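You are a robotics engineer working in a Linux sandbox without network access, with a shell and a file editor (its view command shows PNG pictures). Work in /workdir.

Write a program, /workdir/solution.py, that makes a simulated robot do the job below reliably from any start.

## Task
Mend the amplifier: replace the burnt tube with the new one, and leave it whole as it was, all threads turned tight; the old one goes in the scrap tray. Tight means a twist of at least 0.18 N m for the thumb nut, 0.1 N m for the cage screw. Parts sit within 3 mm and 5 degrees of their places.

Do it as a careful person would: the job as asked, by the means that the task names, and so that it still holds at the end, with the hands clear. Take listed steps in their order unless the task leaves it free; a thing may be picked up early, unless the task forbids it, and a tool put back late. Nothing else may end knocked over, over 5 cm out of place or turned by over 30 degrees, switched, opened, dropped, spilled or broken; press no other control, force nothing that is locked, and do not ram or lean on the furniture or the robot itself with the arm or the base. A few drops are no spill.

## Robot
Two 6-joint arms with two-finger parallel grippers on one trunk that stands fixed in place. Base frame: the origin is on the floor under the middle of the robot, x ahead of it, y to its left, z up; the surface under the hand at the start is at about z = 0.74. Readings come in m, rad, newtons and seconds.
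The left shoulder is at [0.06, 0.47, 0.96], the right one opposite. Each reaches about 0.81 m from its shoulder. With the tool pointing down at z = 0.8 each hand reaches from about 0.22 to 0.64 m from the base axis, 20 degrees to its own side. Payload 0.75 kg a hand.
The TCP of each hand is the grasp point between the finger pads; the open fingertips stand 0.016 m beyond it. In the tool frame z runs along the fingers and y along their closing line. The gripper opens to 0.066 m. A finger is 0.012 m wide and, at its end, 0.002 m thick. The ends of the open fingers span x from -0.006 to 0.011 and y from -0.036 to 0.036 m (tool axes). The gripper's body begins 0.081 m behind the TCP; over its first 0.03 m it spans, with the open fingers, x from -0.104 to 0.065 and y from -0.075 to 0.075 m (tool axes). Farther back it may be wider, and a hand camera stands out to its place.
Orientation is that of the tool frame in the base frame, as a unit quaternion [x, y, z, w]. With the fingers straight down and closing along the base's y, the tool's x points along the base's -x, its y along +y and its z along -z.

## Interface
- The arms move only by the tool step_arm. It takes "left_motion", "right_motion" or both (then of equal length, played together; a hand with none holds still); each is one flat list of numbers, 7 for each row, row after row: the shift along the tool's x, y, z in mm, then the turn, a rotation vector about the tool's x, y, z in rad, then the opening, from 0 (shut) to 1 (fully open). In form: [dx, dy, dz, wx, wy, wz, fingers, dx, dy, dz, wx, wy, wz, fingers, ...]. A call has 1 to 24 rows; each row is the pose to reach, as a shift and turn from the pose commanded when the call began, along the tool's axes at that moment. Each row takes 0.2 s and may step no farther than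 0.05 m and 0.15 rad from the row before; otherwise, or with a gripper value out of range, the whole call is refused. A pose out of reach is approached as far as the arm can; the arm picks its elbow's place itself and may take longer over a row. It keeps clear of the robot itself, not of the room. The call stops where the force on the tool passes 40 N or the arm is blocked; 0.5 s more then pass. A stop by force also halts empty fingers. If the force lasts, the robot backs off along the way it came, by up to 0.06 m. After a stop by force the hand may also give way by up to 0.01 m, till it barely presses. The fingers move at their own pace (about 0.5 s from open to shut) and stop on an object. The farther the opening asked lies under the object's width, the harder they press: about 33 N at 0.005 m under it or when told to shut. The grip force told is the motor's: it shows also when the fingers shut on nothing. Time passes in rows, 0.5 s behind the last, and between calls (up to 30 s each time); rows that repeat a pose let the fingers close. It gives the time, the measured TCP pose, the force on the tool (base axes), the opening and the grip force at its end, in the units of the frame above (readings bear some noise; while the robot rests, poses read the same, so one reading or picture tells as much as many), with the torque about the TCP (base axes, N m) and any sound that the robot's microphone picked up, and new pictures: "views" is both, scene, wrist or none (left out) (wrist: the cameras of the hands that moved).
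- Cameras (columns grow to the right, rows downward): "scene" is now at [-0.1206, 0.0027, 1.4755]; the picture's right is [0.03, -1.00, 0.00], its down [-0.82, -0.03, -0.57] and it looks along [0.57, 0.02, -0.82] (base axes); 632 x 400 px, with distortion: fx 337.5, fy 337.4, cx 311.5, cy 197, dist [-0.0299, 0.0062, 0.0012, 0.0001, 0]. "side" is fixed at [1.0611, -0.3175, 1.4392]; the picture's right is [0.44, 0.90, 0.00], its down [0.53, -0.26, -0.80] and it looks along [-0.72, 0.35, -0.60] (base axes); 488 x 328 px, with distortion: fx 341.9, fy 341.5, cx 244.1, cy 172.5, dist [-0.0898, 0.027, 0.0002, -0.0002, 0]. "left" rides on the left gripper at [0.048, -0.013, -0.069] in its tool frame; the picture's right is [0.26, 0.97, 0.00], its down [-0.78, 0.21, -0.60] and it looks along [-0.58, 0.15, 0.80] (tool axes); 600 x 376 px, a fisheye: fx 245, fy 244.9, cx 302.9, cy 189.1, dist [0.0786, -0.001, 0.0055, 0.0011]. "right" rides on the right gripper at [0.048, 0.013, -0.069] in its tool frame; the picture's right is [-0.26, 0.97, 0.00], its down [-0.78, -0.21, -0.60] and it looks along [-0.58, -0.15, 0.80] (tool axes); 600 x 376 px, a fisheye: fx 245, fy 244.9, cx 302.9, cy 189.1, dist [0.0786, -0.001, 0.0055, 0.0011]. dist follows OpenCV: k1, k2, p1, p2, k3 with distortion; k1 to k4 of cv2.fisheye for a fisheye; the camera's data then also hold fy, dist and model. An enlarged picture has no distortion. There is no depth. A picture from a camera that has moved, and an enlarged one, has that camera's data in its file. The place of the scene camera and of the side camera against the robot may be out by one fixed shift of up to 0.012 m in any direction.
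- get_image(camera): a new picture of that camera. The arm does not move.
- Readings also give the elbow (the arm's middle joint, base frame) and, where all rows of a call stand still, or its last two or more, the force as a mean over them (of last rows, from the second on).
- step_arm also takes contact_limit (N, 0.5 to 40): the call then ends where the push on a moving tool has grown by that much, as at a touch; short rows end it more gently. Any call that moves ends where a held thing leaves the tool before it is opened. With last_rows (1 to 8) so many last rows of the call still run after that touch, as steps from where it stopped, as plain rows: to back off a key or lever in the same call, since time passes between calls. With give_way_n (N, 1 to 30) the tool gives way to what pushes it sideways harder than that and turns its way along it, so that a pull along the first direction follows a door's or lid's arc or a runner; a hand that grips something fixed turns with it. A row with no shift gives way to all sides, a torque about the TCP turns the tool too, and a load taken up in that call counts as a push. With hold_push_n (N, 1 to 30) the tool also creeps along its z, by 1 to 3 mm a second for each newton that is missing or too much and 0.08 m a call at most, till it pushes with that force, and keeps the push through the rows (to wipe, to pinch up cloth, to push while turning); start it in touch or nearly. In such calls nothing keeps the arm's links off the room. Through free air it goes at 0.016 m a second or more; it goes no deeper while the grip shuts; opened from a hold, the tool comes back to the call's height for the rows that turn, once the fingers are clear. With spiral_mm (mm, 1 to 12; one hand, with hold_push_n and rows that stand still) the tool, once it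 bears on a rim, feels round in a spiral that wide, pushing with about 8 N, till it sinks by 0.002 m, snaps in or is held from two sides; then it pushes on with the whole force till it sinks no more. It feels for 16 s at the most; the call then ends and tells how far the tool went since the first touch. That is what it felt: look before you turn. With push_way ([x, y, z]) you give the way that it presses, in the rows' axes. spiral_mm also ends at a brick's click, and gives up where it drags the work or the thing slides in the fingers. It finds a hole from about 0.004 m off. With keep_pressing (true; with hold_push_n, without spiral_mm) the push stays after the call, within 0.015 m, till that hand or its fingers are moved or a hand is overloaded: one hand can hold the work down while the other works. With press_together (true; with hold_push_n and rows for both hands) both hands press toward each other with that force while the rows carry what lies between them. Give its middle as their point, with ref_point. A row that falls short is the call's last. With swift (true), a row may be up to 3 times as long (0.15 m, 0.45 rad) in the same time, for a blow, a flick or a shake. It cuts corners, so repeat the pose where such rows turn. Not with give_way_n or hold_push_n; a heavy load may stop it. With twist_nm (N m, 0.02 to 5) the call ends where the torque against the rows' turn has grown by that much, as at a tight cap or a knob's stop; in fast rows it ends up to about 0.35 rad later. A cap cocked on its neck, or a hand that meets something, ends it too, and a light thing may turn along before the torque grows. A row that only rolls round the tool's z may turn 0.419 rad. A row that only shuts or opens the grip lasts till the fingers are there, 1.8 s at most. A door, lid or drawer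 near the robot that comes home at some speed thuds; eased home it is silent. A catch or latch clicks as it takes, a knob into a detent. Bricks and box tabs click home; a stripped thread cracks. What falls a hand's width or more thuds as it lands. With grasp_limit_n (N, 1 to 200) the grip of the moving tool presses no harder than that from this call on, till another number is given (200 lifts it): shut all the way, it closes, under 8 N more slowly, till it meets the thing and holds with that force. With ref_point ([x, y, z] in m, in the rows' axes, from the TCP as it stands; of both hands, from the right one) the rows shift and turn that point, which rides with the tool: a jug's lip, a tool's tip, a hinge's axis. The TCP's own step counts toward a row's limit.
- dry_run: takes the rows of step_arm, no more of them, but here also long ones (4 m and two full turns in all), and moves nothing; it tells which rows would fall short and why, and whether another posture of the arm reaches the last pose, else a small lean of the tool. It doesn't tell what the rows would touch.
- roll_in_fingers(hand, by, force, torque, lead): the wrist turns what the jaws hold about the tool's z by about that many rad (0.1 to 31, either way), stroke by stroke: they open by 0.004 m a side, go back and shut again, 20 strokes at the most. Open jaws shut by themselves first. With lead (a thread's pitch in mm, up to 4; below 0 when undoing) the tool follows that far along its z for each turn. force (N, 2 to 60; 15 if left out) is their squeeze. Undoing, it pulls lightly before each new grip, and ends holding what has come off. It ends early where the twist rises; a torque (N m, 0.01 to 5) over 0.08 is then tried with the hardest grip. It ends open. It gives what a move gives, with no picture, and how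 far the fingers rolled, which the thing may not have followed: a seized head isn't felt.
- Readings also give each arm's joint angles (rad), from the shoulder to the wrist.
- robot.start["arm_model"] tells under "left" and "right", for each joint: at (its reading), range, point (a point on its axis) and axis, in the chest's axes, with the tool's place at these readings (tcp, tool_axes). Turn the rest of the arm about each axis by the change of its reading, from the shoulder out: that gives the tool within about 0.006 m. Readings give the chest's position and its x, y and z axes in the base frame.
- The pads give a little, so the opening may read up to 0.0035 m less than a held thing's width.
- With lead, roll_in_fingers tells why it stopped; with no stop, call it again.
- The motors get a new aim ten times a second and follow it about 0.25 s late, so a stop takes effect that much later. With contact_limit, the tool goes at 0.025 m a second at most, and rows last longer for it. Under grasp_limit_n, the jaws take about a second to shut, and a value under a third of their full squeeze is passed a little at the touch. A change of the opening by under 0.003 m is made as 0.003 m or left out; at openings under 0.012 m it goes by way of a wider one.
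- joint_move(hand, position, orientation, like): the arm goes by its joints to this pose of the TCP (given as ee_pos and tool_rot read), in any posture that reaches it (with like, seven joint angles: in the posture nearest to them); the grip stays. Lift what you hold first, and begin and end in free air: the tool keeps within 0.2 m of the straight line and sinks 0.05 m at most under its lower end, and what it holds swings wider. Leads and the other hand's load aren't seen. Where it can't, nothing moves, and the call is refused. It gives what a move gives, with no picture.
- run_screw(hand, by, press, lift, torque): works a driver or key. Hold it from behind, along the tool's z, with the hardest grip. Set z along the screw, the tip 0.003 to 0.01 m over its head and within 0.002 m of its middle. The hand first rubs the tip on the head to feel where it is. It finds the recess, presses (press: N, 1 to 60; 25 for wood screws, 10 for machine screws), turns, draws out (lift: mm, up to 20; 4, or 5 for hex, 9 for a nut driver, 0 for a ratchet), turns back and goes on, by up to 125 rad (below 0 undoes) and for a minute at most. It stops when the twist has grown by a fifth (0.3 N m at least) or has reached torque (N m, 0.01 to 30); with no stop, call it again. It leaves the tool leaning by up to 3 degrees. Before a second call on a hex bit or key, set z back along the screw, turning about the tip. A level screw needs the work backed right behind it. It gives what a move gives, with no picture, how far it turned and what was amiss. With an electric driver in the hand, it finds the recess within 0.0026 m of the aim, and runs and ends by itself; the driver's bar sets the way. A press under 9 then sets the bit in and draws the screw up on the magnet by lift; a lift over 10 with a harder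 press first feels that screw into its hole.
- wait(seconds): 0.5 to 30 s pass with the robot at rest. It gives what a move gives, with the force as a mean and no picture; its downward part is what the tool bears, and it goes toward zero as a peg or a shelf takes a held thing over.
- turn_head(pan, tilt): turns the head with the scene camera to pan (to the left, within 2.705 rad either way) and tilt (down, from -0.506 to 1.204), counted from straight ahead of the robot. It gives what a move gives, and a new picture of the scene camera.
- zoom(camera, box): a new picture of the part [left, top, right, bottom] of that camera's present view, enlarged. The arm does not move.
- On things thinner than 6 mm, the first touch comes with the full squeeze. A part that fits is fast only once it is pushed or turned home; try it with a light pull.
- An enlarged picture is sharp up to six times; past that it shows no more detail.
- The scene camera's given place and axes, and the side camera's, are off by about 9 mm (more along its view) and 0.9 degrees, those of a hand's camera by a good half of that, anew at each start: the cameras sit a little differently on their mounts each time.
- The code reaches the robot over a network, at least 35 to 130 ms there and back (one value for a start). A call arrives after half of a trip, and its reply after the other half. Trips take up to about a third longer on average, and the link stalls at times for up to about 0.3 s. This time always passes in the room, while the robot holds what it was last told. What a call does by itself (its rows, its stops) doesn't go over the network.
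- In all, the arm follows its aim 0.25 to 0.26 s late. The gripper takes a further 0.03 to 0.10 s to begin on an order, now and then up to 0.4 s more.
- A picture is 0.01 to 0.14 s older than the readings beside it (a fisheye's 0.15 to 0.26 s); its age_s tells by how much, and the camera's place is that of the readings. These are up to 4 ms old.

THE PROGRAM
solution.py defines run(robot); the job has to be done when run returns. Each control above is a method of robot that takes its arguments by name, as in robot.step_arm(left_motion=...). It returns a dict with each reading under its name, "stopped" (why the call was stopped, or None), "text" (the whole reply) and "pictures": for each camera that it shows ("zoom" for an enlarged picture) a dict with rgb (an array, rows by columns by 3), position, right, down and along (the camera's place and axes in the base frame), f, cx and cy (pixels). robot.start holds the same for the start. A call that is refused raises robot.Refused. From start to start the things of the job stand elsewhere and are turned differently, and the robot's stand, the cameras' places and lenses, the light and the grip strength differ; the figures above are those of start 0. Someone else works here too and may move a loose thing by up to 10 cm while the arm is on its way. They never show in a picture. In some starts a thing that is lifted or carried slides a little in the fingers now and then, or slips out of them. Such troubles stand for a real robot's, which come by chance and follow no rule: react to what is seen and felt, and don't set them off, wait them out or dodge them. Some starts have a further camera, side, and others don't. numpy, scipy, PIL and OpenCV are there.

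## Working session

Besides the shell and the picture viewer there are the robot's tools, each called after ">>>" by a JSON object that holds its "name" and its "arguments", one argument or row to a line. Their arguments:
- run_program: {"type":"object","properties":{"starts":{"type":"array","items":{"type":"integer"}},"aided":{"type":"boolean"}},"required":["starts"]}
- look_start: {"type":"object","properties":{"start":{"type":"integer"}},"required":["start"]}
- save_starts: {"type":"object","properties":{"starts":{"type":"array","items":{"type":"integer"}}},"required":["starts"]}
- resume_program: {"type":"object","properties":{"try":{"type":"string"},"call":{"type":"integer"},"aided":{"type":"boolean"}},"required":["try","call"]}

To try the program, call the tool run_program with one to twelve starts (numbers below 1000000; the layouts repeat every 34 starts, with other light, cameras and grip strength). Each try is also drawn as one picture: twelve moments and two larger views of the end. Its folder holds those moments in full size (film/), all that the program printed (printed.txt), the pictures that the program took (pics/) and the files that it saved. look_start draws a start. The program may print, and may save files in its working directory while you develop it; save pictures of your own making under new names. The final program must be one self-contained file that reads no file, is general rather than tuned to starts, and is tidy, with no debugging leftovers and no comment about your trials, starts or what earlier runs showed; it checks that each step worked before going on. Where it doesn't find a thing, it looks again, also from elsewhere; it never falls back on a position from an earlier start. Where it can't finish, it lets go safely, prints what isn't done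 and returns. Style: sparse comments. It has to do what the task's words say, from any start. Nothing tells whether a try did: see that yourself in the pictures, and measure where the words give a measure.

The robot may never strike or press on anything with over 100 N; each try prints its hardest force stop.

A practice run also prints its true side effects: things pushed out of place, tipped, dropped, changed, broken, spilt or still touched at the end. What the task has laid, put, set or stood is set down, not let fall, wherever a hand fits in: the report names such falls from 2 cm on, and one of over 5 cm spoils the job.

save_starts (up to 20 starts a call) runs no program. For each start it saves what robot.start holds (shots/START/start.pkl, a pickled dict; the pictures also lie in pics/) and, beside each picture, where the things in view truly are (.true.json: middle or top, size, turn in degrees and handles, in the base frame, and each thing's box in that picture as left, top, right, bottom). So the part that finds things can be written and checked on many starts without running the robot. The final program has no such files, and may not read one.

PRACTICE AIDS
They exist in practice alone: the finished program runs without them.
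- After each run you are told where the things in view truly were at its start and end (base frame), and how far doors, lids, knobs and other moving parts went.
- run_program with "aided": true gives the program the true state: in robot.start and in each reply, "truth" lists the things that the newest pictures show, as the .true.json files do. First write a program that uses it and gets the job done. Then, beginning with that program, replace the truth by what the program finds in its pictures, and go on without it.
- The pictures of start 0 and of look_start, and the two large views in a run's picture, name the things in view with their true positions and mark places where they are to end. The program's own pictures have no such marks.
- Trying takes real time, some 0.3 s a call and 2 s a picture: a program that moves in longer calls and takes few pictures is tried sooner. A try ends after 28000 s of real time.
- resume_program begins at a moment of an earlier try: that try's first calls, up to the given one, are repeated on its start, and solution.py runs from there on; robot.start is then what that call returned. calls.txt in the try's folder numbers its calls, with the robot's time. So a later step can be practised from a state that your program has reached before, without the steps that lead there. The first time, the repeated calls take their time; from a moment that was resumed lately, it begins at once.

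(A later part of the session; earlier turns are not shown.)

View /workdir/v/a.png

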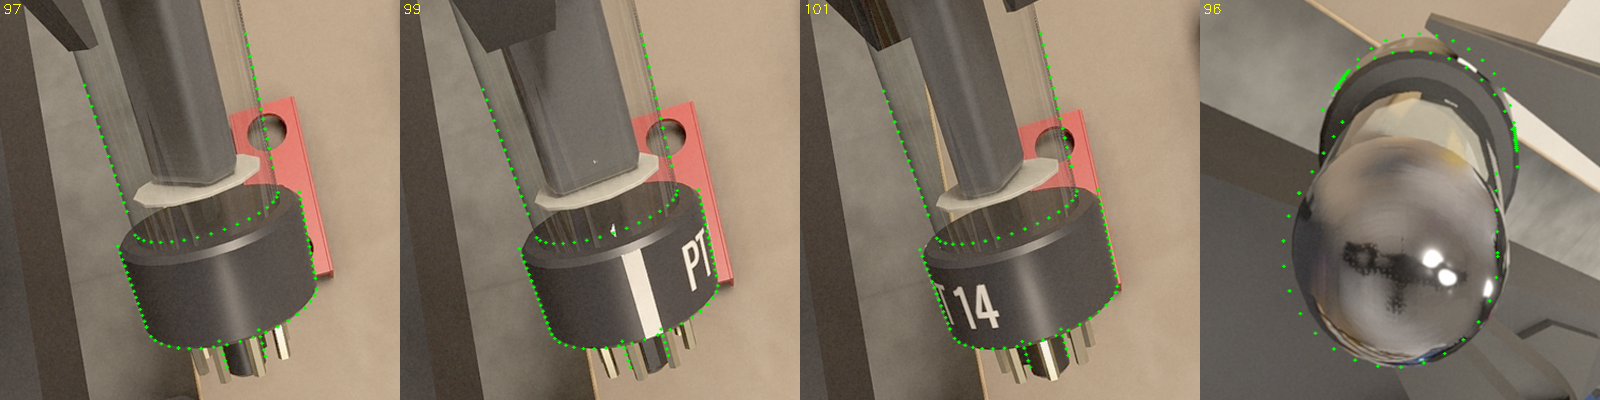

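```bash
cd /workdir; wc -l src/*.py dev/drv.py dev/env.py; cat src/a_geom.py src/b_arm.py
```

```text
   280 src/a_geom.py
   388 src/b_arm.py
    76 src/c_calib.py
   121 src/d_fit.py
    91 src/d_parts.py
   156 src/e_find.py
   103 src/f_thread.py
   744 src/g_job.py
     9 src/h_run.py
   115 dev/drv.py
   102 dev/env.py
  2185 total
"""Swap the burnt tube of a caged amplifier with two light arms and their cameras."""
from dataclasses import dataclass
from functools import cached_property, partial

import cv2
import numpy as np
from scipy import ndimage
from scipy.optimize import least_squares
from scipy.spatial.transform import Rotation

MM = 0.001
X, Y, Z = np.eye(3)
DOWN = np.diag([-1.0, 1.0, -1.0])


class Trouble(Exception):
    """A step that did not work."""


class Blocked(Trouble):
    """A move that was stopped."""


class Lost(Trouble):
    """A held thing is no longer in the fingers of an arm."""

    def __init__(self, arm):
        super().__init__(f'something has slipped out of the {arm.side} hand')
        self.arm, self.pose = arm, arm.pose @ arm.held
        arm.held = None


# ---------------------------------------------------------------- geometry

def rot(v):
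    return cv2.Rodrigues(np.asarray(v, float))[0]


def rotvec(R):
    return Rotation.from_matrix(R).as_rotvec()


def frame(R=np.eye(3), p=(0, 0, 0)):
    M = np.eye(4)
    M[:3, :3], M[:3, 3] = R, p
    return M


def shift(x, y, z):
    return frame(p=(x, y, z))


def inv(M):
    return frame(M[:3, :3].T, -M[:3, :3].T @ M[:3, 3])


def apply(M, points):
    return np.asarray(points, float) @ M[:3, :3].T + M[:3, 3]


def unit(v):
    v = np.asarray(v, float)
    return v / (np.linalg.norm(v, axis=-1, keepdims=True) + 1e-12)


def norm(v):
    return np.linalg.norm(v, axis=-1)


def wrap(angle, period=2 * np.pi):
    return (angle + period / 2) % period - period / 2


def square_up(R):
    u, _, vt = np.linalg.svd(R)
    return u @ vt


def moved(M, step):
    return frame(M[:3, :3], M[:3, 3] + step)


def nudged(M, twist):
    """M shifted by twist[:3] and turned about its own origin by twist[3:], in base axes."""
    return frame(rot(twist[3:]) @ M[:3, :3], M[:3, 3] + twist[:3])


def gap(A, B):
    """The twist that takes A to B."""
    return np.r_[B[:3, 3] - A[:3, 3], rotvec(B[:3, :3] @ A[:3, :3].T)]


def about(point, turn):
    R = rot(turn)
    return frame(R, point - R @ point)


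def swing(a, b):
    """The shortest rotation vector that takes direction a to direction b."""
    a, b = unit(a), unit(b)
    c = np.cross(a, b)
    return unit(c) * np.arctan2(norm(c), a @ b)


def heading(v):
    return np.arctan2(v[1], v[0])


def level(angle):
    return np.array([np.cos(angle), np.sin(angle), 0.0])


def flat_pose(x, y, z, yaw):
    return frame(rot(Z * yaw), (x, y, z))


def down(yaw=0.0, lean=(0, 0, 0)):
    return rot(lean) @ rot(Z * yaw) @ DOWN


def spun(pose, way):
    """The pose turned about its own z till its y is nearest to a direction."""
    return pose @ frame(rot(Z * (heading(way @ pose[:3, :3]) - np.pi / 2)))


def meet(origins, directions):
    """The point nearest to a set of rays."""
    A = np.eye(3) - directions[:, :, None] * directions[:, None, :]
    return np.linalg.solve(A.sum(0) + 1e-9 * np.eye(3), np.einsum('nij,nj->i', A, origins))


# ---------------------------------------------------------------- the hand's shape

OPEN = 0.066
TIP = 0.0162
TIPS = Z * TIP


def finger_section(z, opening):
    """The bounds in x and |y| of a wedge-shaped finger at a tool z."""
    up = TIP - z
    return (-0.0019 - 0.42 * up, 0.0082 + 0.25 * up + 0.3 * np.maximum(up - 0.05, 0),
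            opening / 2 + 0.08 * up, opening / 2 + 0.002 + 0.48 * up)


def in_fingers(points, opening, margin=0.6 * MM):
    x, y, z = np.moveaxis(points, -1, 0)
    back, front, inner, outer = finger_section(z, opening)
    return ((z < TIP + margin) & (x > back - margin) & (x < front + margin)
            & (np.abs(y) > inner - margin) & (np.abs(y) < outer + margin))


def hand_points(opening):
    """Points on the fingers, the camera and the gripper's body, in tool axes."""
    points = []
    for z in np.r_[np.arange(TIP, -0.03, -0.005), np.arange(-0.036, -0.081, -0.011)]:
        back, front, inner, outer = finger_section(z, opening)
        points += [(x, s * y, z) for x in np.linspace(back, front, 5) for y in (inner, (inner + outer) / 2, outer) for s in (1, -1)]
    points += [(x, y, z) for x in np.linspace(-0.104, 0.065, 14) for y in np.linspace(-0.075, 0.075, 13) for z in (-0.081, -0.111)]
    points += [(0.048 + 0.8 * d, y, -0.069 + 0.6 * d) for d in (-0.02, 0, 0.02) for y in np.linspace(-0.033, 0.033, 7)]
    return np.array(points)


def box(pose, size, middle):
    """A box whose size and middle are given in mm in the axes of a pose."""
    return pose @ shift(*np.multiply(middle, MM)), np.multiply(size, MM / 2)


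def clearance(points, boxes):
    nearest = 1.0
    for pose, half in boxes:
        out = np.abs(apply(inv(pose), points)) - half
        nearest = min(nearest, (norm(out.clip(0)) + out.max(1).clip(None, 0)).min())
    return nearest


# ---------------------------------------------------------------- pictures

class View:
    """A picture with its lens; the owner turns the told camera pose into the true one."""

    tube = None

    def __init__(self, picture, owner=None):
        self.rgb = picture['rgb']
        self.size = np.array(self.rgb.shape[1::-1])
        self.focal = np.array([picture['f'], picture.get('fy', picture['f'])])
        self.centre = np.array([picture['cx'], picture['cy']])
        self.model, self.dist = picture.get('model'), picture.get('dist')
        axes = np.array([picture['right'], picture['down'], picture['along']]).T
        self.told = frame(square_up(axes), picture['position'])
        self.owner = owner
        if owner:
            self.joints, self.opening = owner.q.copy(), owner.width
        self.cache = {}
        self.update()

    def update(self):
        self.pose = self.owner.camera_pose(self) if self.owner else self.told
        self.eye = self.pose[:3, 3]
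        self.tool = self.owner.pose_at(self.joints) if self.owner else None

    @property
    def grey(self):
        return cv2.cvtColor(self.rgb, cv2.COLOR_RGB2GRAY).astype(np.float32)

    def hides(self, points):
        """Which points the camera's own fingers, or a tube in them, stand in front of."""
        if self.tool is None:
            return np.zeros(len(points), bool)
        eye, points = apply(inv(self.tool), self.eye), apply(inv(self.tool), points)
        way = points - eye
        share = np.minimum(np.linspace(0.03, 0.16, 44) / norm(way)[:, None], 0.99)
        samples = eye + way[:, None] * share[..., None]
        hidden = in_fingers(samples, self.opening)
        if self.tube is not None:
            samples = apply(inv(self.tube), samples)
            hidden |= (norm(samples[..., :2]) < 0.018) & (np.abs(samples[..., 2] - 0.031) < 0.046)
        return hidden.any(1)

    @cached_property
    def fingers(self):
        """A mask of the pixels that show the camera's own fingers."""
        width, height = self.size
        if self.tool is None:
            return np.zeros((height, width), np.uint8)
        uv = np.stack(np.meshgrid(np.arange(3, width, 6), np.arange(3, height, 6)), -1)
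        mask = self.hides(self.eye + self.rays(uv).reshape(-1, 3)).reshape(uv.shape[:2]).astype(np.uint8)
        return cv2.resize(cv2.dilate(mask, np.ones((3, 3))), (width, height), interpolation=cv2.INTER_NEAREST)

    def lens(self, P):
        k = self.dist
        if self.model == 'fisheye':
            r = np.hypot(P[..., 0], P[..., 1]) + 1e-12
            t = np.arctan2(r, P[..., 2])
            xy = P[..., :2] * (t * np.polyval([*k[::-1], 1], t * t) / r)[..., None]
        else:
            xy = P[..., :2] / np.maximum(P[..., 2:], 1e-4)
            if self.model == 'radial':
                x, y = xy[..., 0], xy[..., 1]
                r2 = np.minimum(x * x + y * y, 2.5)
                s = 1 + r2 * (k[0] + r2 * (k[1] + r2 * k[4]))
                xy = np.stack([x * s + 2 * k[2] * x * y + k[3] * (r2 + 2 * x * x),
                               y * s + k[2] * (r2 + 2 * y * y) + 2 * k[3] * x * y], -1)
        return xy * self.focal + self.centre

    def bearings(self, uv):
        uv = np.asarray(uv, float)
        xy = (uv - self.centre) / self.focal
        if self.model == 'fisheye':
            t = np.linspace(0, 1.7, 600)
            t = np.interp(norm(xy), t * np.polyval([*self.dist[::-1], 1], t * t), t)[..., None]
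            return np.concatenate([unit(xy) * np.sin(t), np.cos(t)], -1)
        P = np.concatenate([xy, np.ones_like(xy[..., :1])], -1)
        for _ in range(8 if self.model else 0):
            P[..., :2] += (uv - self.lens(P)) / self.focal
        return unit(P)

    def project(self, points):
        return self.lens((np.asarray(points, float) - self.eye) @ self.pose[:3, :3])

    def rays(self, uv):
        return self.bearings(uv) @ self.pose[:3, :3].T

    def on_plane(self, uv, z):
        d = self.rays(uv)
        return self.eye + d * ((z - self.eye[2]) / d[..., 2:])

    def inside(self, uv, margin=2):
        ok = np.all((uv >= margin) & (uv <= self.size - 1 - margin), axis=-1)
        if self.model == 'fisheye':
            ok &= norm(uv - self.centre) < 0.49 * self.size[0] - margin
        return ok

    def sample(self, image, uv):
        flat = np.asarray(uv, np.float32).reshape(-1, 2)
        count = len(flat)
        flat = np.concatenate([flat, np.zeros((-count % 512 + 512, 2), np.float32)]).reshape(-1, 512, 2)
        out = cv2.remap(image, flat, None, cv2.INTER_LINEAR, borderMode=cv2.BORDER_REPLICATE)
        return out.reshape(-1, *image.shape[2:])[:count].reshape(*np.shape(uv)[:-1], *image.shape[2:])


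# ---------------------------------------------------------------- arms

JOINTS = [0, 1, 3, 4, 5, 6]
BAND = np.array([2.2, 15.5, 6.5, 2.0, 3.0, 2.5]) * MM       # half the dead band of each joint, rad
STIFFNESS = np.array([52.0, 125.0, 220.0, 20.0, 55.0, 10.0])  # N m per rad


class Chain:
    """Kinematics of one arm."""

    def __init__(self, start, side):
        model = start['arm_model'][side]
        chest = frame(np.array(start['chest axes']).T, start['chest position'])
        self.zero = np.array(model['at'])[JOINTS]
        self.points = apply(chest, np.array(model['point'])[JOINTS])
        self.axes = unit(np.array(model['axis'])[JOINTS] @ chest[:3, :3].T)
        self.tool = chest @ frame(square_up(np.array(model['tool_axes']).T), model['tcp'])
        self.low, self.high = np.array(model['range'])[JOINTS].T
        upper, fore = self.points[2] - self.points[1], self.points[4] - self.points[2]
        self.straight = self.zero[2] - swing(upper, fore) @ self.axes[2]
        self.spin = np.sign(self.axes[5] @ self.tool[:3, 2])

    def links(self, q):
        M, points, axes = np.eye(4), [], []
        for point, axis, turn in zip(self.points, self.axes, q - self.zero):
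            points.append(apply(M, point))
            axes.append(M[:3, :3] @ axis)
            M = M @ about(point, axis * turn)
        return M @ self.tool, np.array(points), np.array(axes)

    def forward(self, q):
        return self.links(q)[0]

    def jacobian(self, q):
        M, points, axes = self.links(q)
        return M, np.vstack([np.cross(axes, M[:3, 3] - points).T, axes.T])

    def solve(self, pose, q):
        q = np.array(q, float)
        for _ in range(40):
            M, J = self.jacobian(q)
            error = gap(M, pose)
            if np.abs(error).max() < 1e-6:
                return q
            step = np.linalg.solve(J.T @ J + 1e-6 * np.eye(6), J.T @ error)
            q += step / max(1, np.abs(step).max() / 0.3)
            q[2] = max(q[2], self.straight + 0.02)
        return None

    def guess(self, pose):
        """Joints for a pose, elbow up and wrist bent down; None if out of reach."""
        _, points, _ = self.links(self.zero)
        wrist = apply(pose, apply(inv(self.tool), points[4]))
        q = np.array([self.zero[0], 0.3, 1.2, 0.0, 1.4, 0.0])
        q[0] += wrap(heading(wrist - points[1]) - heading(points[4] - points[1])) * self.axes[0, 2]
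        M = self.forward(q)
        tilt = rot(swing(M[:3, 2], pose[:3, 2])) @ M[:3, :3]
        q[5] = rotvec(pose[:3, :3] @ tilt.T) @ pose[:3, 2] * self.spin
        q = self.solve(pose, q)
        if q is not None:
            q[5] = wrap(q[5])
        return q

    def margin(self, q):
        if q is None:
            return -1.0
        return min((q - self.low).min(), (self.high - q).min(), q[2] - self.straight - 0.12, q[4] - 0.2)


class Arm:
    """One arm. Joint values are those that are read; poses are true ones."""

    def __init__(self, cell, side):
        self.cell, self.side = cell, side
        self.sign = 1 if side == 'left' else -1
        self.chain = Chain(cell.robot.start, side)
        self.errors = np.zeros(12)
        self.grip, self.held = 1.0, None
        self.load, self.bias, self.lead = np.zeros(3), np.zeros(3), np.zeros(6)
        self.read(cell.robot.start)
        self.aim, self.adrift = self.q.copy(), True
        self.lens = View(cell.robot.start['pictures'][side])
        self.eye = inv(self.chain.tool) @ self.lens.told

    def read(self, reply):
        get = lambda name: np.array(reply[f'{self.side}_{name}'], float)
        q = get('joint angles')[JOINTS]
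        M, J = self.chain.jacobian(q)
        told = frame(Rotation.from_quat(get('tool_rot')).as_matrix(), get('ee_pos'))
        weight = np.array([1 / 0.0001] * 3 + [1 / 0.0007] * 3)
        A = np.vstack([J * weight[:, None], np.eye(6) / 0.0008])
        self.q = q + np.linalg.lstsq(A, np.r_[gap(M, told) * weight, np.zeros(6)], rcond=None)[0]
        self.width, self.squeeze = float(get('gripper_width')), float(get('grip_force'))
        self.force, self.moment = get('ft_force'), get('moment')

    def pose_at(self, q):
        return self.chain.forward(q + self.errors[:6])

    @property
    def pose(self):
        return self.pose_at(self.q)

    @property
    def mount(self):
        return self.eye @ frame(rot(self.errors[9:]), self.errors[6:9])

    def camera_pose(self, view):
        correction = self.pose_at(view.joints) @ inv(self.chain.forward(view.joints))
        return correction @ view.told @ frame(rot(self.errors[9:]), self.errors[6:9])

    def joints_for(self, pose, near=None):
        q = self.chain.guess(pose) if near is None else self.chain.solve(pose, near + self.errors[:6])
        return None if q is None else q - self.errors[:6]

    def reaches(self, pose, margin=0.1):
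        return self.chain.margin(self.joints_for(pose)) > margin

    def bend(self, pose):
        """How far the elbow is from straight at a pose."""
        q = self.joints_for(pose)
        return 0.0 if q is None else q[2] - self.chain.straight

    def allowed(self, pose):
        """Whether the robot lets the hand down to a pose, or would meet itself there."""
        high, low = (self.joints_for(M) for M in (self.raised(pose, 0.15), moved(pose, (-0.004, 0, -0.008))))
        if high is None or low is None:
            return False
        path = [*np.linspace(self.aim, high, 9)[1:], *np.linspace(high, low, 4)[1:]]
        rows = np.reshape(self.rows(path, 0.8), (-1, 7))
        for before, row in zip(rows, rows[1:]):
            row[3:6] = min(row[3:6], row[3:6] - 2 * np.pi * unit(row[3:6]), key=lambda turn: norm(turn - before[3:6]))
        return 'would meet' not in self.cell.call('dry_run', **{f'{self.side}_motion': rows.ravel().tolist()})['text']

    def leaned(self, pose, bend=0.36):
        """The pose, leaning about its fingertips as little as brings it into reach."""
        tips = apply(pose, TIPS)
        away = np.cross(-Z, unit((tips - self.chain.points[1]) * [1, 1, 0]))
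        works = lambda lean: self.bend(about(tips, away * lean) @ pose) > bend
        low, high = 0.0, 0.0 if works(0) else 1.0
        while high - low > 0.003:
            low, high = (low, (low + high) / 2) if works((low + high) / 2) else ((low + high) / 2, high)
        return about(tips, away * high) @ pose

    def raised(self, pose, height):
        return self.leaned(moved(pose, Z * height), 0.22)

    def over(self, tips, roll):
        """An upright hand with its fingertips at a point and its last joint at roll."""
        return self.rolled(self.leaned(frame(DOWN, tips + TIPS)), roll)

    def rolled(self, pose, roll):
        """The pose turned about its z so that the last joint stands at roll."""
        q = self.joints_for(pose)
        if q is None:
            raise Trouble(f'the {self.side} hand cannot reach {pose[:3, 3].round(3)}')
        return self.pose_at(np.r_[q[:5], roll])

    def rolling(self, aim, to, step=0.41):
        return [np.r_[aim[:5], t] for t in np.linspace(aim[5], to, int(abs(to - aim[5]) / step) + 2)[1:]]

    def roll(self, to, step=0.41, **options):
        self.cell.play({self: self.rolling(self.aim, to, step)}, **options)

    def rows(self, aims, grips):
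        back, out = inv(self.chain.forward(self.aim)), []
        for q, grip in zip(aims, np.broadcast_to(grips, len(aims))):
            M = back @ self.chain.forward(q)
            out += [*(M[:3, 3] / MM), *rotvec(M[:3, :3]), grip]
        return [float(v) for v in out]

    def sag(self, q, load=None, point=(0, 0, 0)):
        """How far the aim lies off the joints at rest while the tool exerts a force."""
        M, points, axes = self.chain.links(q + self.errors[:6])
        hand = (points[4] + M[:3, 3]) / 2
        lever = lambda j, at: np.cross(at - points[j], -Z) @ axes[j]
        sag = -np.array([0, 0.033 * (lever(1, points[2]) + lever(1, hand)), 0.02 * lever(2, hand),
                         0.06 * lever(3, hand), 0.03 * lever(4, hand), 0])
        load = self.load if load is None else self.load + load
        return sag + np.cross(axes, apply(M, point) - points) @ load / STIFFNESS

    def led(self, path):
        """Aims that lead the joints along a path through their friction."""
        aims, last, lead = [], self.q, np.clip(self.aim - self.q - self.sag(self.q), -BAND, BAND)
        for q in path:
            lead = np.clip(lead + 4 * (q - last), -BAND, BAND)
            aims.append(q + self.sag(q) + lead)
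            last = q
        return aims

    def need(self, pose):
        q = self.joints_for(pose)
        if self.chain.margin(q) < 0:
            raise Trouble(f'the {self.side} hand cannot reach {pose[:3, 3].round(3)}')
        return q

    def above(self, pose, height, point=TIPS):
        """The pose with a point of the tool raised, leaning a little so that shoulder and elbow both rise."""
        q, goal = self.need(pose), apply(pose, point) + Z * height
        tangent = unit(np.cross(Z, goal - self.chain.points[1]))
        axes = np.array([Z, np.cross(tangent, Z)])
        q[2] = max(q[2] - 1.5 * height, min(q[2], self.chain.straight + 0.2))
        for _ in range(4):
            M, J = self.chain.jacobian(q + self.errors[:6])
            J[:3] += np.cross(J[3:].T, M[:3, :3] @ point).T
            error = np.r_[goal - apply(M, point), axes @ gap(M, pose)[3:]]
            q[[0, 1, 3, 4, 5]] += np.linalg.solve(np.vstack([J[:3], axes @ J[3:]])[:, [0, 1, 3, 4, 5]], error)
        return self.pose_at(q)

    def aim_for(self, pose):
        q = self.need(moved(pose, self.bias))
        return q + self.sag(q) + self.lead

    def place(self, pose, point=TIPS, height=0.014):
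        """Come down to a pose from a little way up, each joint from a fixed side, and learn from the miss."""
        if self.adrift:
            self.go(self.above(self.pose, height, point))
            self.cell.anchor(self, self.q + self.sag(self.q))
        run = self.need(self.above(pose, height, point)) - self.need(pose)
        J = self.chain.jacobian(self.q)[1]
        run[[0, 3]] += np.where(np.abs(run[[0, 3]]) < 0.004, [0.005, -0.005 * np.sign(J[:3, 0] @ J[:3, 3])], 0)
        self.lead = np.clip(-4 * run, -BAND, BAND)
        goal = self.aim_for(pose)
        start = goal + run - 2 * self.lead
        path = self.between(self.aim, np.r_[start[:5], self.aim[5]])
        path += [path[-1]] + self.rolling(path[-1], start[5])
        self.cell.drive({self: path + self.between(start, goal, 0.02)}, hold=1)
        miss = apply(pose, point) - apply(self.pose, point)
        self.bias = np.clip(self.bias + miss * np.interp(np.abs(miss), [0.5 * MM, 2 * MM], [0.4, 0.9]), -0.015, 0.015)
        return miss

    def hover(self, pose, height=0.0, point=TIPS, within=0.9 * MM, upright=0.6):
        """Place the hand till the miss is small; upright is the weight of a miss in height."""
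        last = 0.0
        for _ in range(7):
            miss = self.place(self.above(pose, height, point), point)
            rests = max(miss[2], last) < -MM and abs(miss[2] - last) < 0.3 * MM
            if rests or norm(miss * [1, 1, upright]) < within:
                return
            last = miss[2]

    def lower(self, pose, beyond=0.0, point=TIPS, step=3 * MM):
        """Go on down from a hover, aiming beyond a pose; tells how far above the pose the hand has stayed."""
        self.cell.drive({self: self.between(self.aim, self.aim_for(self.above(pose, -beyond, point)), step)}, hold=1)
        return self.height(point) - apply(pose, point)[2]

    def feel_in(self, force=8):
        """Press down and feel round in a spiral till the held thing sinks."""
        self.cell.play({self: [self.aim] * 2}, hold_push_n=force, spiral_mm=4, push_way=(-self.pose[2, :3]).tolist())
        self.aim, self.adrift = self.q.copy(), True

    def height(self, point=TIPS):
        return apply(self.pose, point)[2]

    def bear(self, force, point=TIPS):
        """The aim at which the hand stays where it is and pushes down with a force (up, below zero)."""
        way = -np.sign(self.chain.jacobian(self.q)[1][2]) * [0, 1, 1, 0, 0, 0]
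        return self.q + self.sag(self.q, -Z * force, point) + way * BAND * np.clip(force / 2, -1, 1)

    def push(self, force, point=TIPS, hold=0):
        self.cell.play({self: self.between(self.aim, self.bear(force, point), 0.008, 0.04)}, hold=hold)

    def route(self, *poses, step=0.03, turn=0.12):
        path, last = [], self.q
        for pose in poses:
            q = self.need(pose)
            path += self.between(last, q, step, turn)
            last = q
        path = self.led(path)
        return self.between(self.aim, path[0], 0.035, 0.13) + path[1:]

    def go(self, *poses, step=0.03, hold=0):
        path = self.route(*poses, step=step)
        for _ in range(3):
            try:
                return self.cell.drive({self: path}, hold=hold)
            except Blocked:
                # Near full stretch the joints' friction alone can read as a blow.
                if self.q[2] - self.chain.straight > 0.75:
                    raise
                rest = path[int(np.argmin(norm(np.array(path) - self.q))):]
                path = self.between(self.aim, rest[0]) + rest[1:]
        raise Blocked(self.cell.cut)

    def travel(self, pose, over, step=0.03, hold=0):
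        """Up, across with the fingertips no lower than over, and down."""
        stops = [self.raised(M, over - apply(M, TIPS)[2]) for M in (self.pose, pose) if apply(M, TIPS)[2] < over - 0.003]
        if self.adrift:
            if self.height() < over - 0.003:
                self.go(stops.pop(0), step=step)
            self.cell.anchor(self, self.q + self.sag(self.q))
        if norm((pose - self.pose)[:3, 3]) > 0.1:
            self.bias = np.zeros(3)
        self.go(*stops, pose, step=step, hold=hold)

    def set_grip(self, width):
        self.grip = float(np.clip(width / OPEN, 0, 1))
        if width:
            self.load, self.held = np.zeros(3), None
        self.cell.play({self: [self.aim]})

    def let_go(self, opening, height=0.04):
        self.set_grip(opening)
        self.go(self.above(self.pose, height), step=0.012)

    def holds(self, width):
        """Whether the fingers are shut on something of about that width."""
        return self.squeeze > 5 and width - 4 * MM < self.width < width + 2 * MM

    def between(self, a, b, step=0.03, turn=0.12):
        """Joint values along the straight line from joints a to joints b."""
        A, B = self.chain.forward(a), self.chain.forward(b)
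        count = max(norm(B[:3, 3] - A[:3, 3]) / step, np.abs(b - a).max() / turn, 1)
        while True:
            path, last = [], A
            for t in np.linspace(0, 1, int(np.ceil(count)) + 1)[1:]:
                q = a + (b - a) * t
                line = frame(self.chain.forward(q)[:3, :3], A[:3, 3] + (B[:3, 3] - A[:3, 3]) * t)
                exact = self.chain.solve(line, q)
                path.append(exact if self.chain.margin(exact) > 0 else q)
            poses = [A] + [self.chain.forward(q) for q in path]
            steps = np.array([gap(P, Q) for P, Q in zip(poses, poses[1:])])
            if norm(steps[:, :3]).max() < 0.04 and norm(steps[:, 3:]).max() < 0.135:
                return path
            count *= 1.25


class Cell:
    """The robot: both arms and the head camera."""

    def __init__(self, robot):
        self.robot, self.cut, self.snapped = robot, '', False
        self.arms = self.left, self.right = Arm(self, 'left'), Arm(self, 'right')
        self.head = View(robot.start['pictures']['scene'])

    def call(self, name, **arguments):
        reply = getattr(self.robot, name)(**arguments)
        if 'left_ee_pos' in reply:
            self.snapped |= any(line.startswith('heard') and 'snap' in line for line in reply['text'].splitlines())
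            for arm in self.arms:
                arm.read(reply)
        return reply

    def play(self, paths, hold=0, **options):
        """Send joint aims to one or both arms."""
        length = max(len(p) for p in paths.values()) + hold
        paths = {arm: list(p) + [p[-1]] * (length - len(p)) for arm, p in paths.items()}
        for i in range(0, length, 24):
            rows = {f'{arm.side}_motion': arm.rows(p[i:i + 24], arm.grip) for arm, p in paths.items()}
            reply = self.call('step_arm', **rows, **options)
            self.cut = (reply['stopped'] or 'out of reach' * ('out of reach' in reply['text'])).split(';')[0]
            for arm, p in paths.items():
                arm.aim = arm.q.copy() if self.cut else p[i:i + 24][-1].copy()
                arm.adrift |= bool(self.cut)
            for arm in self.arms:
                if arm.held is not None and (arm.width < 0.004 or f'({arm.side} hand): the held thing left' in self.cut):
                    raise Lost(arm)
            if self.cut:
                break

    def drive(self, paths, hold=0):
        """Play aims that have to be followed to their end."""
        self.play(paths, hold)
        if self.cut:
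            raise Blocked(self.cut)

    def anchor(self, arm, q):
        """Give the arm an absolute aim, so that the aim is known again."""
        M = arm.chain.forward(q)
        self.call('joint_move', hand=arm.side, position=M[:3, 3].tolist(),
                  orientation=Rotation.from_matrix(M[:3, :3]).as_quat().tolist(), like=np.insert(q, 2, 0).tolist())
        arm.aim, arm.adrift = q.copy(), False

    def look(self, arm):
        view = View(self.call('get_image', camera=arm.side)['pictures'][arm.side], arm)
        view.tube = arm.held
        return view

    def zoom(self, arm, points, radius=0.0):
        """An enlarged picture, by a hand or else by the head, that holds balls of a radius round the points."""
        lens, eye, camera = (arm.lens, arm.pose @ arm.mount, arm.side) if arm else (self.head, self.head.pose, 'scene')
        points = np.atleast_2d(points)[:, None] + radius * np.vstack([eye[:3, :2].T, -eye[:3, :2].T])
        uv = lens.lens(apply(inv(eye), points.reshape(-1, 3)))
        low, high = np.clip(uv.min(0), 0, lens.size - 30), np.clip(uv.max(0), 30, lens.size)
        high = np.maximum(high, low + 30)
        reply = self.call('zoom', camera=camera, box=[int(v) for v in (*low, *high)])
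        return View(reply['pictures']['zoom'], arm)
```

```bash
cd /workdir; cat src/c_calib.py src/d_fit.py src/d_parts.py
```

```text
# ---------------------------------------------------------------- self-calibration

# Left-hand poses (x, y, z, yaw, lean about x, lean about y); the right hand mirrors them.
CALIBRATION_POSES = [
    (0.43, 0.17, 1.07, 0.7, -0.3, 0.3), (0.27, 0.37, 1.09, 0.5, -0.7, -0.3), (0.45, 0.22, 1.10, 0.4, -0.6, 0.4),
    (0.27, 0.19, 1.06, -0.2, 0.2, -0.4), (0.34, 0.30, 1.06, -0.5, 0.0, 0.0), (0.23, 0.19, 1.09, -0.7, 0.2, -0.6),
    (0.43, 0.17, 1.07, -1.3, -0.4, 0.4), (0.47, 0.42, 1.07, -1.5, -0.5, -0.1), (0.46, 0.21, 1.16, -1.6, 0.3, -0.6),
    (0.46, 0.22, 1.07, -1.8, -0.6, 0.4), (0.22, 0.26, 1.10, -2.0, -0.6, -0.6), (0.25, 0.19, 1.12, -2.3, 0.2, -0.6),
    (0.23, 0.40, 1.08, -2.4, 0.1, -0.6), (0.46, 0.33, 1.07, -2.6, -0.4, 0.4)]
ERROR_SPREAD = np.array([0.05] * 6 + [0.006] * 3 + [0.008] * 3)


def own_parts(views):
    """Mask of what stays put in a hand camera: the fingers and the dark rim."""
    stack = np.stack([v.grey / v.grey.mean() for v in views])
    still = (np.percentile(stack, 80, axis=0) < 0.85).astype(np.uint8)
    return cv2.dilate(cv2.morphologyEx(still, cv2.MORPH_OPEN, np.ones((3, 3))), np.ones((9, 9)))


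def features(view, mask):
    big = cv2.resize(view.grey, None, fx=2, fy=2, interpolation=cv2.INTER_CUBIC)
    big = np.clip(big * 200 / np.percentile(big, 97), 0, 255).astype(np.uint8)
    sift = cv2.SIFT_create(1500, contrastThreshold=0.015, enable_precise_upscale=True)
    spots, marks = sift.detectAndCompute(big, 255 * (1 - cv2.resize(mask, None, fx=2, fy=2)))
    if marks is None:
        return np.zeros((0, 3)), np.zeros((0, 128), np.float32)
    uv = (np.array([s.pt for s in spots]) - 0.5) / 2
    return view.bearings(uv), np.sqrt(marks / marks.sum(1, keepdims=True))


def pair_up(views, found):
    """Bearings of the same spots in pairs of views."""
    pairs = []
    for i, (rays_a, marks_a) in enumerate(found):
        for j, (rays_b, marks_b) in enumerate(found[:i]):
            if min(len(rays_a), len(rays_b)) < 20 or norm(views[i].eye - views[j].eye) < 0.04:
                continue
            likeness = marks_a @ marks_b.T
            best = likeness.argmax(1)
            top = np.partition(likeness, -2, axis=1)
            keep = (1 - top[:, -1] < 0.6 * (1 - top[:, -2])) & (likeness.argmax(0)[best] == np.arange(len(best)))
            a, b = rays_a[keep], rays_b[best[keep]]
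            pairs += [np.c_[np.full(len(a), i), np.full(len(a), j), a, b]]
    pairs = np.concatenate(pairs)
    return pairs[:, 0].astype(int), pairs[:, 1].astype(int), pairs[:, 2:5], pairs[:, 5:]


def fit_errors(arms, views, pairs):
    """Set the joint and camera-mount errors that make matched rays meet; tells how many do."""
    i, j, a, b = pairs

    def misses(errors):
        for arm, e in zip(arms, errors.reshape(2, 12)):
            arm.errors = e.copy()
        poses = np.array([v.owner.camera_pose(v) for v in views])
        da = np.einsum('nij,nj->ni', poses[i, :3, :3], a)
        db = np.einsum('nij,nj->ni', poses[j, :3, :3], b)
        base = unit(poses[j, :3, 3] - poses[i, :3, 3])
        na, nb = np.cross(base, da), np.cross(base, db)
        parallax = ((da - db) * base).sum(1)
        return (na * db).sum(1) / np.sqrt((na * na).sum(1) + (nb * nb).sum(1) + 1e-4), parallax

    errors, prior = np.zeros(24), np.tile(ERROR_SPREAD, 2) ** -2.0
    for scale in np.r_[np.geomspace(0.06, 0.002, 16), [0.002] * 4]:
        J = np.stack([misses(errors + 1e-5 * e)[0] for e in np.eye(24)], 1)
        miss, parallax = misses(errors)
        J = (J - miss[:, None]) / 1e-5
        weight = (parallax > -2 * scale) / (1 + (miss / scale) ** 2) ** 2 / scale ** 2 / 20
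        H = J.T @ (J * weight[:, None]) + np.diag(prior)
        errors -= np.linalg.solve(H, J.T @ (weight * miss) + prior * errors)
    good = np.abs(misses(errors)[0]) < 0.003
    for view in views:
        view.update()
    return good.sum()


# ---------------------------------------------------------------- fitting outlines to pictures

# Colour of the inner side of an edge against its outer side; ANY takes every edge.
ANY, LIGHT, DARK = np.zeros(3), np.ones(3) / 3, -np.ones(3) / 3
RED, YELLOW = np.array([1.0, -0.7, -0.3]), np.array([0.3, 0.7, -1.0])


def marks(points, along, outward, tone):
    """Rows of point (given in mm), direction, outward side and tone."""
    return np.hstack(np.broadcast_arrays(np.asarray(points) * MM, along, outward, tone))


def ring(radius, z, tone=ANY, centre=(0, 0), facing=None, count=36):
    """A circle about z; with facing, only the half toward that direction."""
    angles = np.arange(count) * 2 * np.pi / count
    out = np.c_[np.cos(angles), np.sin(angles), np.zeros(count)]
    if facing is not None:
        out = out[out @ unit(facing * [1, 1, 0]) > 0.15]
    return marks(out * radius + [*centre, z], np.cross(Z, out), out, tone)


def edge(a, b, outward=Z, tone=ANY, count=10):
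    return marks(np.linspace(a, b, count), unit(np.subtract(b, a)), outward, tone)


def oblong(length, width, z, tone=ANY, centre=(0, 0), count=14):
    corner = lambda i, j: np.array([centre[0] + i * length / 2, centre[1] + j * width / 2, z])
    short = max(3, int(count * width / length))
    return np.vstack([edge(corner(-0.94, s), corner(0.94, s), s * Y, tone, count) for s in (1, -1)]
                     + [edge(corner(s, -0.85), corner(s, 0.85), s * X, tone, short) for s in (1, -1)])


def walls(radius, low, high, eye, tone=ANY, count=8):
    """The two outlines of a cylinder about z."""
    half = np.arccos(min(0.99, radius * MM / norm(eye[:2])))
    sides = [level(heading(eye) + s * half) for s in (1, -1)]
    return np.vstack([edge(out * radius + Z * low, out * radius + Z * high, out, tone, count) for out in sides])


def dome(radius, z, eye, tone=ANY, count=28):
    """The outline of the upper half of a ball."""
    sight = eye / MM - Z * z
    near = radius / norm(sight)
    rim = ring(1 / MM, 0, count=count)[:, :3] @ rot(swing(Z, sight)).T
    out = rim * np.sqrt(1 - near ** 2) + unit(sight) * near
    return marks(out * radius + Z * z, np.cross(unit(sight), rim), rim, tone)[out[:, 2] > -0.05]


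def slopes(view, blur):
    """Steps of log colour along columns and rows."""
    blur = 2 ** (np.round(2 * np.log2(max(blur, 1.0))) / 2)
    if blur not in view.cache:
        shrink = max(1, int(blur / 2))
        image = np.log(view.rgb.astype(np.float32) + 14)
        height, width = np.array(image.shape[:2]) // shrink
        image = cv2.resize(image[:height * shrink, :width * shrink], (width, height), interpolation=cv2.INTER_AREA)
        image = cv2.GaussianBlur(image, None, blur / shrink) * np.float32(2.5 * blur / shrink / 8)
        view.cache = {blur: (shrink, cv2.Sobel(image, -1, 1, 0), cv2.Sobel(image, -1, 0, 1))}
    return view.cache[blur]


def profiles(shape, pose, view, blur, offsets):
    """Edge strength across each mark of a shape, and how far a twist of the pose moves the mark."""
    eye = apply(inv(pose), view.eye)
    rows = shape(eye)
    points, tone = rows[:, :3], rows[:, 9:]
    see = lambda p: view.project(apply(pose, p))
    uv = see(points)
    along = unit(see(points + 1e-5 * rows[:, 3:6]) - uv)
    across = along[:, ::-1] * [1, -1]
    across *= np.where(((see(points + 1e-5 * rows[:, 6:9]) - uv) * across).sum(1) < 0, -1, 1)[:, None]
    scale = view.focal[0] / norm(points - eye)
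    J = np.stack([((see(points + 1e-5 * e) - uv) * across).sum(1) for e in np.eye(3)], 1) / 1e-5 / scale[:, None]
    J = np.c_[J, np.cross(points, J)]
    spots = uv[:, None] + across[:, None] * (scale[:, None] * offsets)[..., None]
    shrink, *images = slopes(view, blur * np.median(scale))
    gx, gy = (view.sample(image, (spots + 0.5) / shrink - 0.5) for image in images)
    normal, skew = (gx * d[:, :1, None] + gy * d[:, 1:, None] for d in (-across, along))
    toned = np.einsum('nkc,nc->nk', normal, tone) - np.abs(np.einsum('nkc,nc->nk', skew, tone))
    strength = np.where(tone.any(1)[:, None], toned, (norm(normal) - norm(skew)) / 1.7).clip(0)
    shown = view.inside(uv) & ~view.hides(apply(pose, points))
    return (strength / (strength + 0.12) * view.inside(spots))[shown], J[shown]


def fit(shape, pose, views, shifts, turns=(0, 0, 0), grain=0.2):
    """The pose near a guess at which a shape lies on the pictures' edges, and how well it does (0 to 1).

    The search goes as far as shifts (mm) and turns (degrees) along the shape's own axes.
    """
    limits = np.r_[np.multiply(shifts, MM), np.radians(turns)]
    size = norm(shape(apply(inv(pose), views[0].eye))[:, :3]).max()
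    levers = np.array([1, 1, 1, size, size, size])
    random, total, spread = np.random.default_rng(0), np.zeros(6), limits.copy()
    blur = max((spread * levers).max() / 10, grain * MM)
    for last in range(20):
        step = blur / 2
        count = int(min(norm(spread * levers) / step, 40)) + 2
        found = [profiles(shape, pose, v, blur, np.arange(-count, count + 1) * step) for v in views]
        strength, J = (np.concatenate(part) for part in zip(*found))
        if len(J) < 12:
            return pose, 0.0
        table, base = strength.ravel().astype(np.float32), np.arange(len(J)) * (2 * count + 1)

        def merit(twists):
            at = np.clip(twists @ J.T / step + count, 0, 2 * count - 1e-3).astype(np.float32)
            index = at.astype(int)
            part = at - index
            return (table[base + index] * (1 - part) + table[base + index + 1] * part).mean(1)

        twists = np.vstack([np.zeros(6), random.uniform(-1, 1, (250 * np.count_nonzero(limits), 6)) * spread])
        for noise in (0.3, 0.2, 0.12, 0.07, 0.04, 0.02):
            cost = 0.015 * (((total + twists) / (limits + 1e-12)) ** 2).sum(1) - merit(twists)
            best = twists[np.argsort(cost)[:20]]
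            twists = np.vstack([best, np.repeat(best, 15, 0) + noise * spread * random.normal(size=(300, 6))])
        pose, total = pose @ frame(rot(best[0, 3:]), best[0, :3]), total + best[0]
        if blur <= grain * MM and last:
            return pose, float(merit(best[:1])[0])
        spread = np.minimum(limits, 4 * blur / levers)
        blur = max(blur / 2, grain * MM)


# ---------------------------------------------------------------- the parts

TABLE = 0.74
STRAP = 0.92
SCREW_SPAN = 0.108
BARS = 11.3  # mm between the cage's bars

# Places in the amplifier's axes: the origin is on the cage's strap, x runs to the right and y to the back.
POSTS = [shift(side * SCREW_SPAN, 0, 0) for side in (-1, 1)]
STUD = shift(-0.024, 0, -0.035)
SOCKETS = [shift(x, 0, -0.108) for x in (-0.06, 0.012)]


def screw_shape(eye):
    """A screw's head, with its underside at z = 0."""
    return np.vstack([ring(4.1, 4.0), ring(5.5, 2.6, LIGHT, facing=eye)])


def cage_shape(eye):
    """The top of the cage, with the strap at z = 0."""
    return np.vstack([edge((side * 45, s * 12, 0), (side * 124, s * 12, 0), count=18) for s in (1, -1) for side in (1, -1)]
                     + [oblong(252, 100, -2, count=30), oblong(77, 13, 29, count=12)]
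                     + [ring(4.6, 3.5, LIGHT, (side * 108, 0), count=16) for side in (1, -1)])


def cage_frame_shape(eye):
    """The rims and corners of the cage's front, and its strap."""
    return np.vstack([edge((-122, y, z), (122, y, z), out * Z, DARK, 30) for y, z, out in ((-51, -10, -1), (-51, -124, -1), (-48, -112, 1))]
                     + [edge((s * 125.5, -50, -4), (s * 125.5, -50, -122), s * X, DARK, 24) for s in (1, -1)]
                     + [edge((side * 55, s * 12, 0), (side * 124, s * 12, 0)) for s in (1, -1) for side in (1, -1)])


def cage_front_shape(eye):
    bars = [edge((x + s, -49.5, -16), (x + s, -49.5, -104), s * X, DARK, 7) for x in np.arange(-9, 10) * BARS for s in (1, -1)]
    return np.vstack([cage_frame_shape(eye), *bars])


def nut_shape(eye):
    """The thumb nut, with its underside at z = 0."""
    return np.vstack([ring(13.3, 16, count=48), ring(3.3, 16, count=20)])


def bar_shape(eye):
    """The retainer bar, with its top at z = 0."""
    return np.vstack([oblong(106, 36, 0, RED, count=22), ring(11, 0, -RED, (36, 0)), ring(11, 0, -RED, (-36, 0)), ring(3, 0, -RED, count=14)])


def tube_shape(eye):
    """A tube along z, with the underside of its base at z = 0."""
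    return np.vstack([walls(16.5, 1, 17, eye, DARK, 12), walls(13, 24, 61, eye, count=5), dome(13, 61, eye),
                      ring(16.5, 0, facing=None if eye[2] < 0 else eye), ring(16.5, 18, facing=eye)])


def tube_foot_shape(eye):
    """The part of a tube that shows while its top is gripped."""
    return np.vstack([walls(16.5, 1, 17, eye, DARK, 14), walls(13, 22, 42, eye, count=14), walls(4, -13, -7, eye, DARK, 5),
                      ring(16.5, 0, DARK, facing=eye, count=44), ring(13, 18, facing=eye, count=36)])


def tray_shape(eye):
    """The rim of the scrap tray."""
    return np.vstack([oblong(110, 140, 0, YELLOW, count=18), oblong(104, 134, 0, count=8)])


def amp_boxes(amp):
    return [box(amp, (280, 190, 56), (0, 36, -152)), box(amp, (250, 72, 80), (0, 90, -84)),
            box(amp, (10, 10, 104), (-24, 0, -72)), box(amp, (34, 34, 84), (66, 0, -82)),
            *[box(amp @ post, (14, 14, 122), (0, 0, -63)) for post in POSTS]]


@dataclass(frozen=True)
class Part:
    """A part that is taken off and parked."""
    name: str
    shape: object
    size: tuple       # mm
    origin: float     # height of its origin over its foot
    grip: float       # width between the fingers
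    margin: float     # bare table wanted round it
    distance: float   # distance wanted from other things
    merit: float      # the least merit of a true fit

    def boxes(self, pose):
        return [box(pose, self.size, (0, 0, self.size[2] / 2 - self.origin / MM))]


CAGE = Part('cage', cage_shape, (252, 102, 154), 0.124, 0.014, 0.025, 0.22, 0.33)
NUT = Part('thumb nut', nut_shape, (27, 27, 16), 0.0, 0.027, 0.05, 0.09, 0.42)
BAR = Part('retainer bar', bar_shape, (106, 36, 12), 0.012, 0.037, 0.04, 0.08, 0.27)
```

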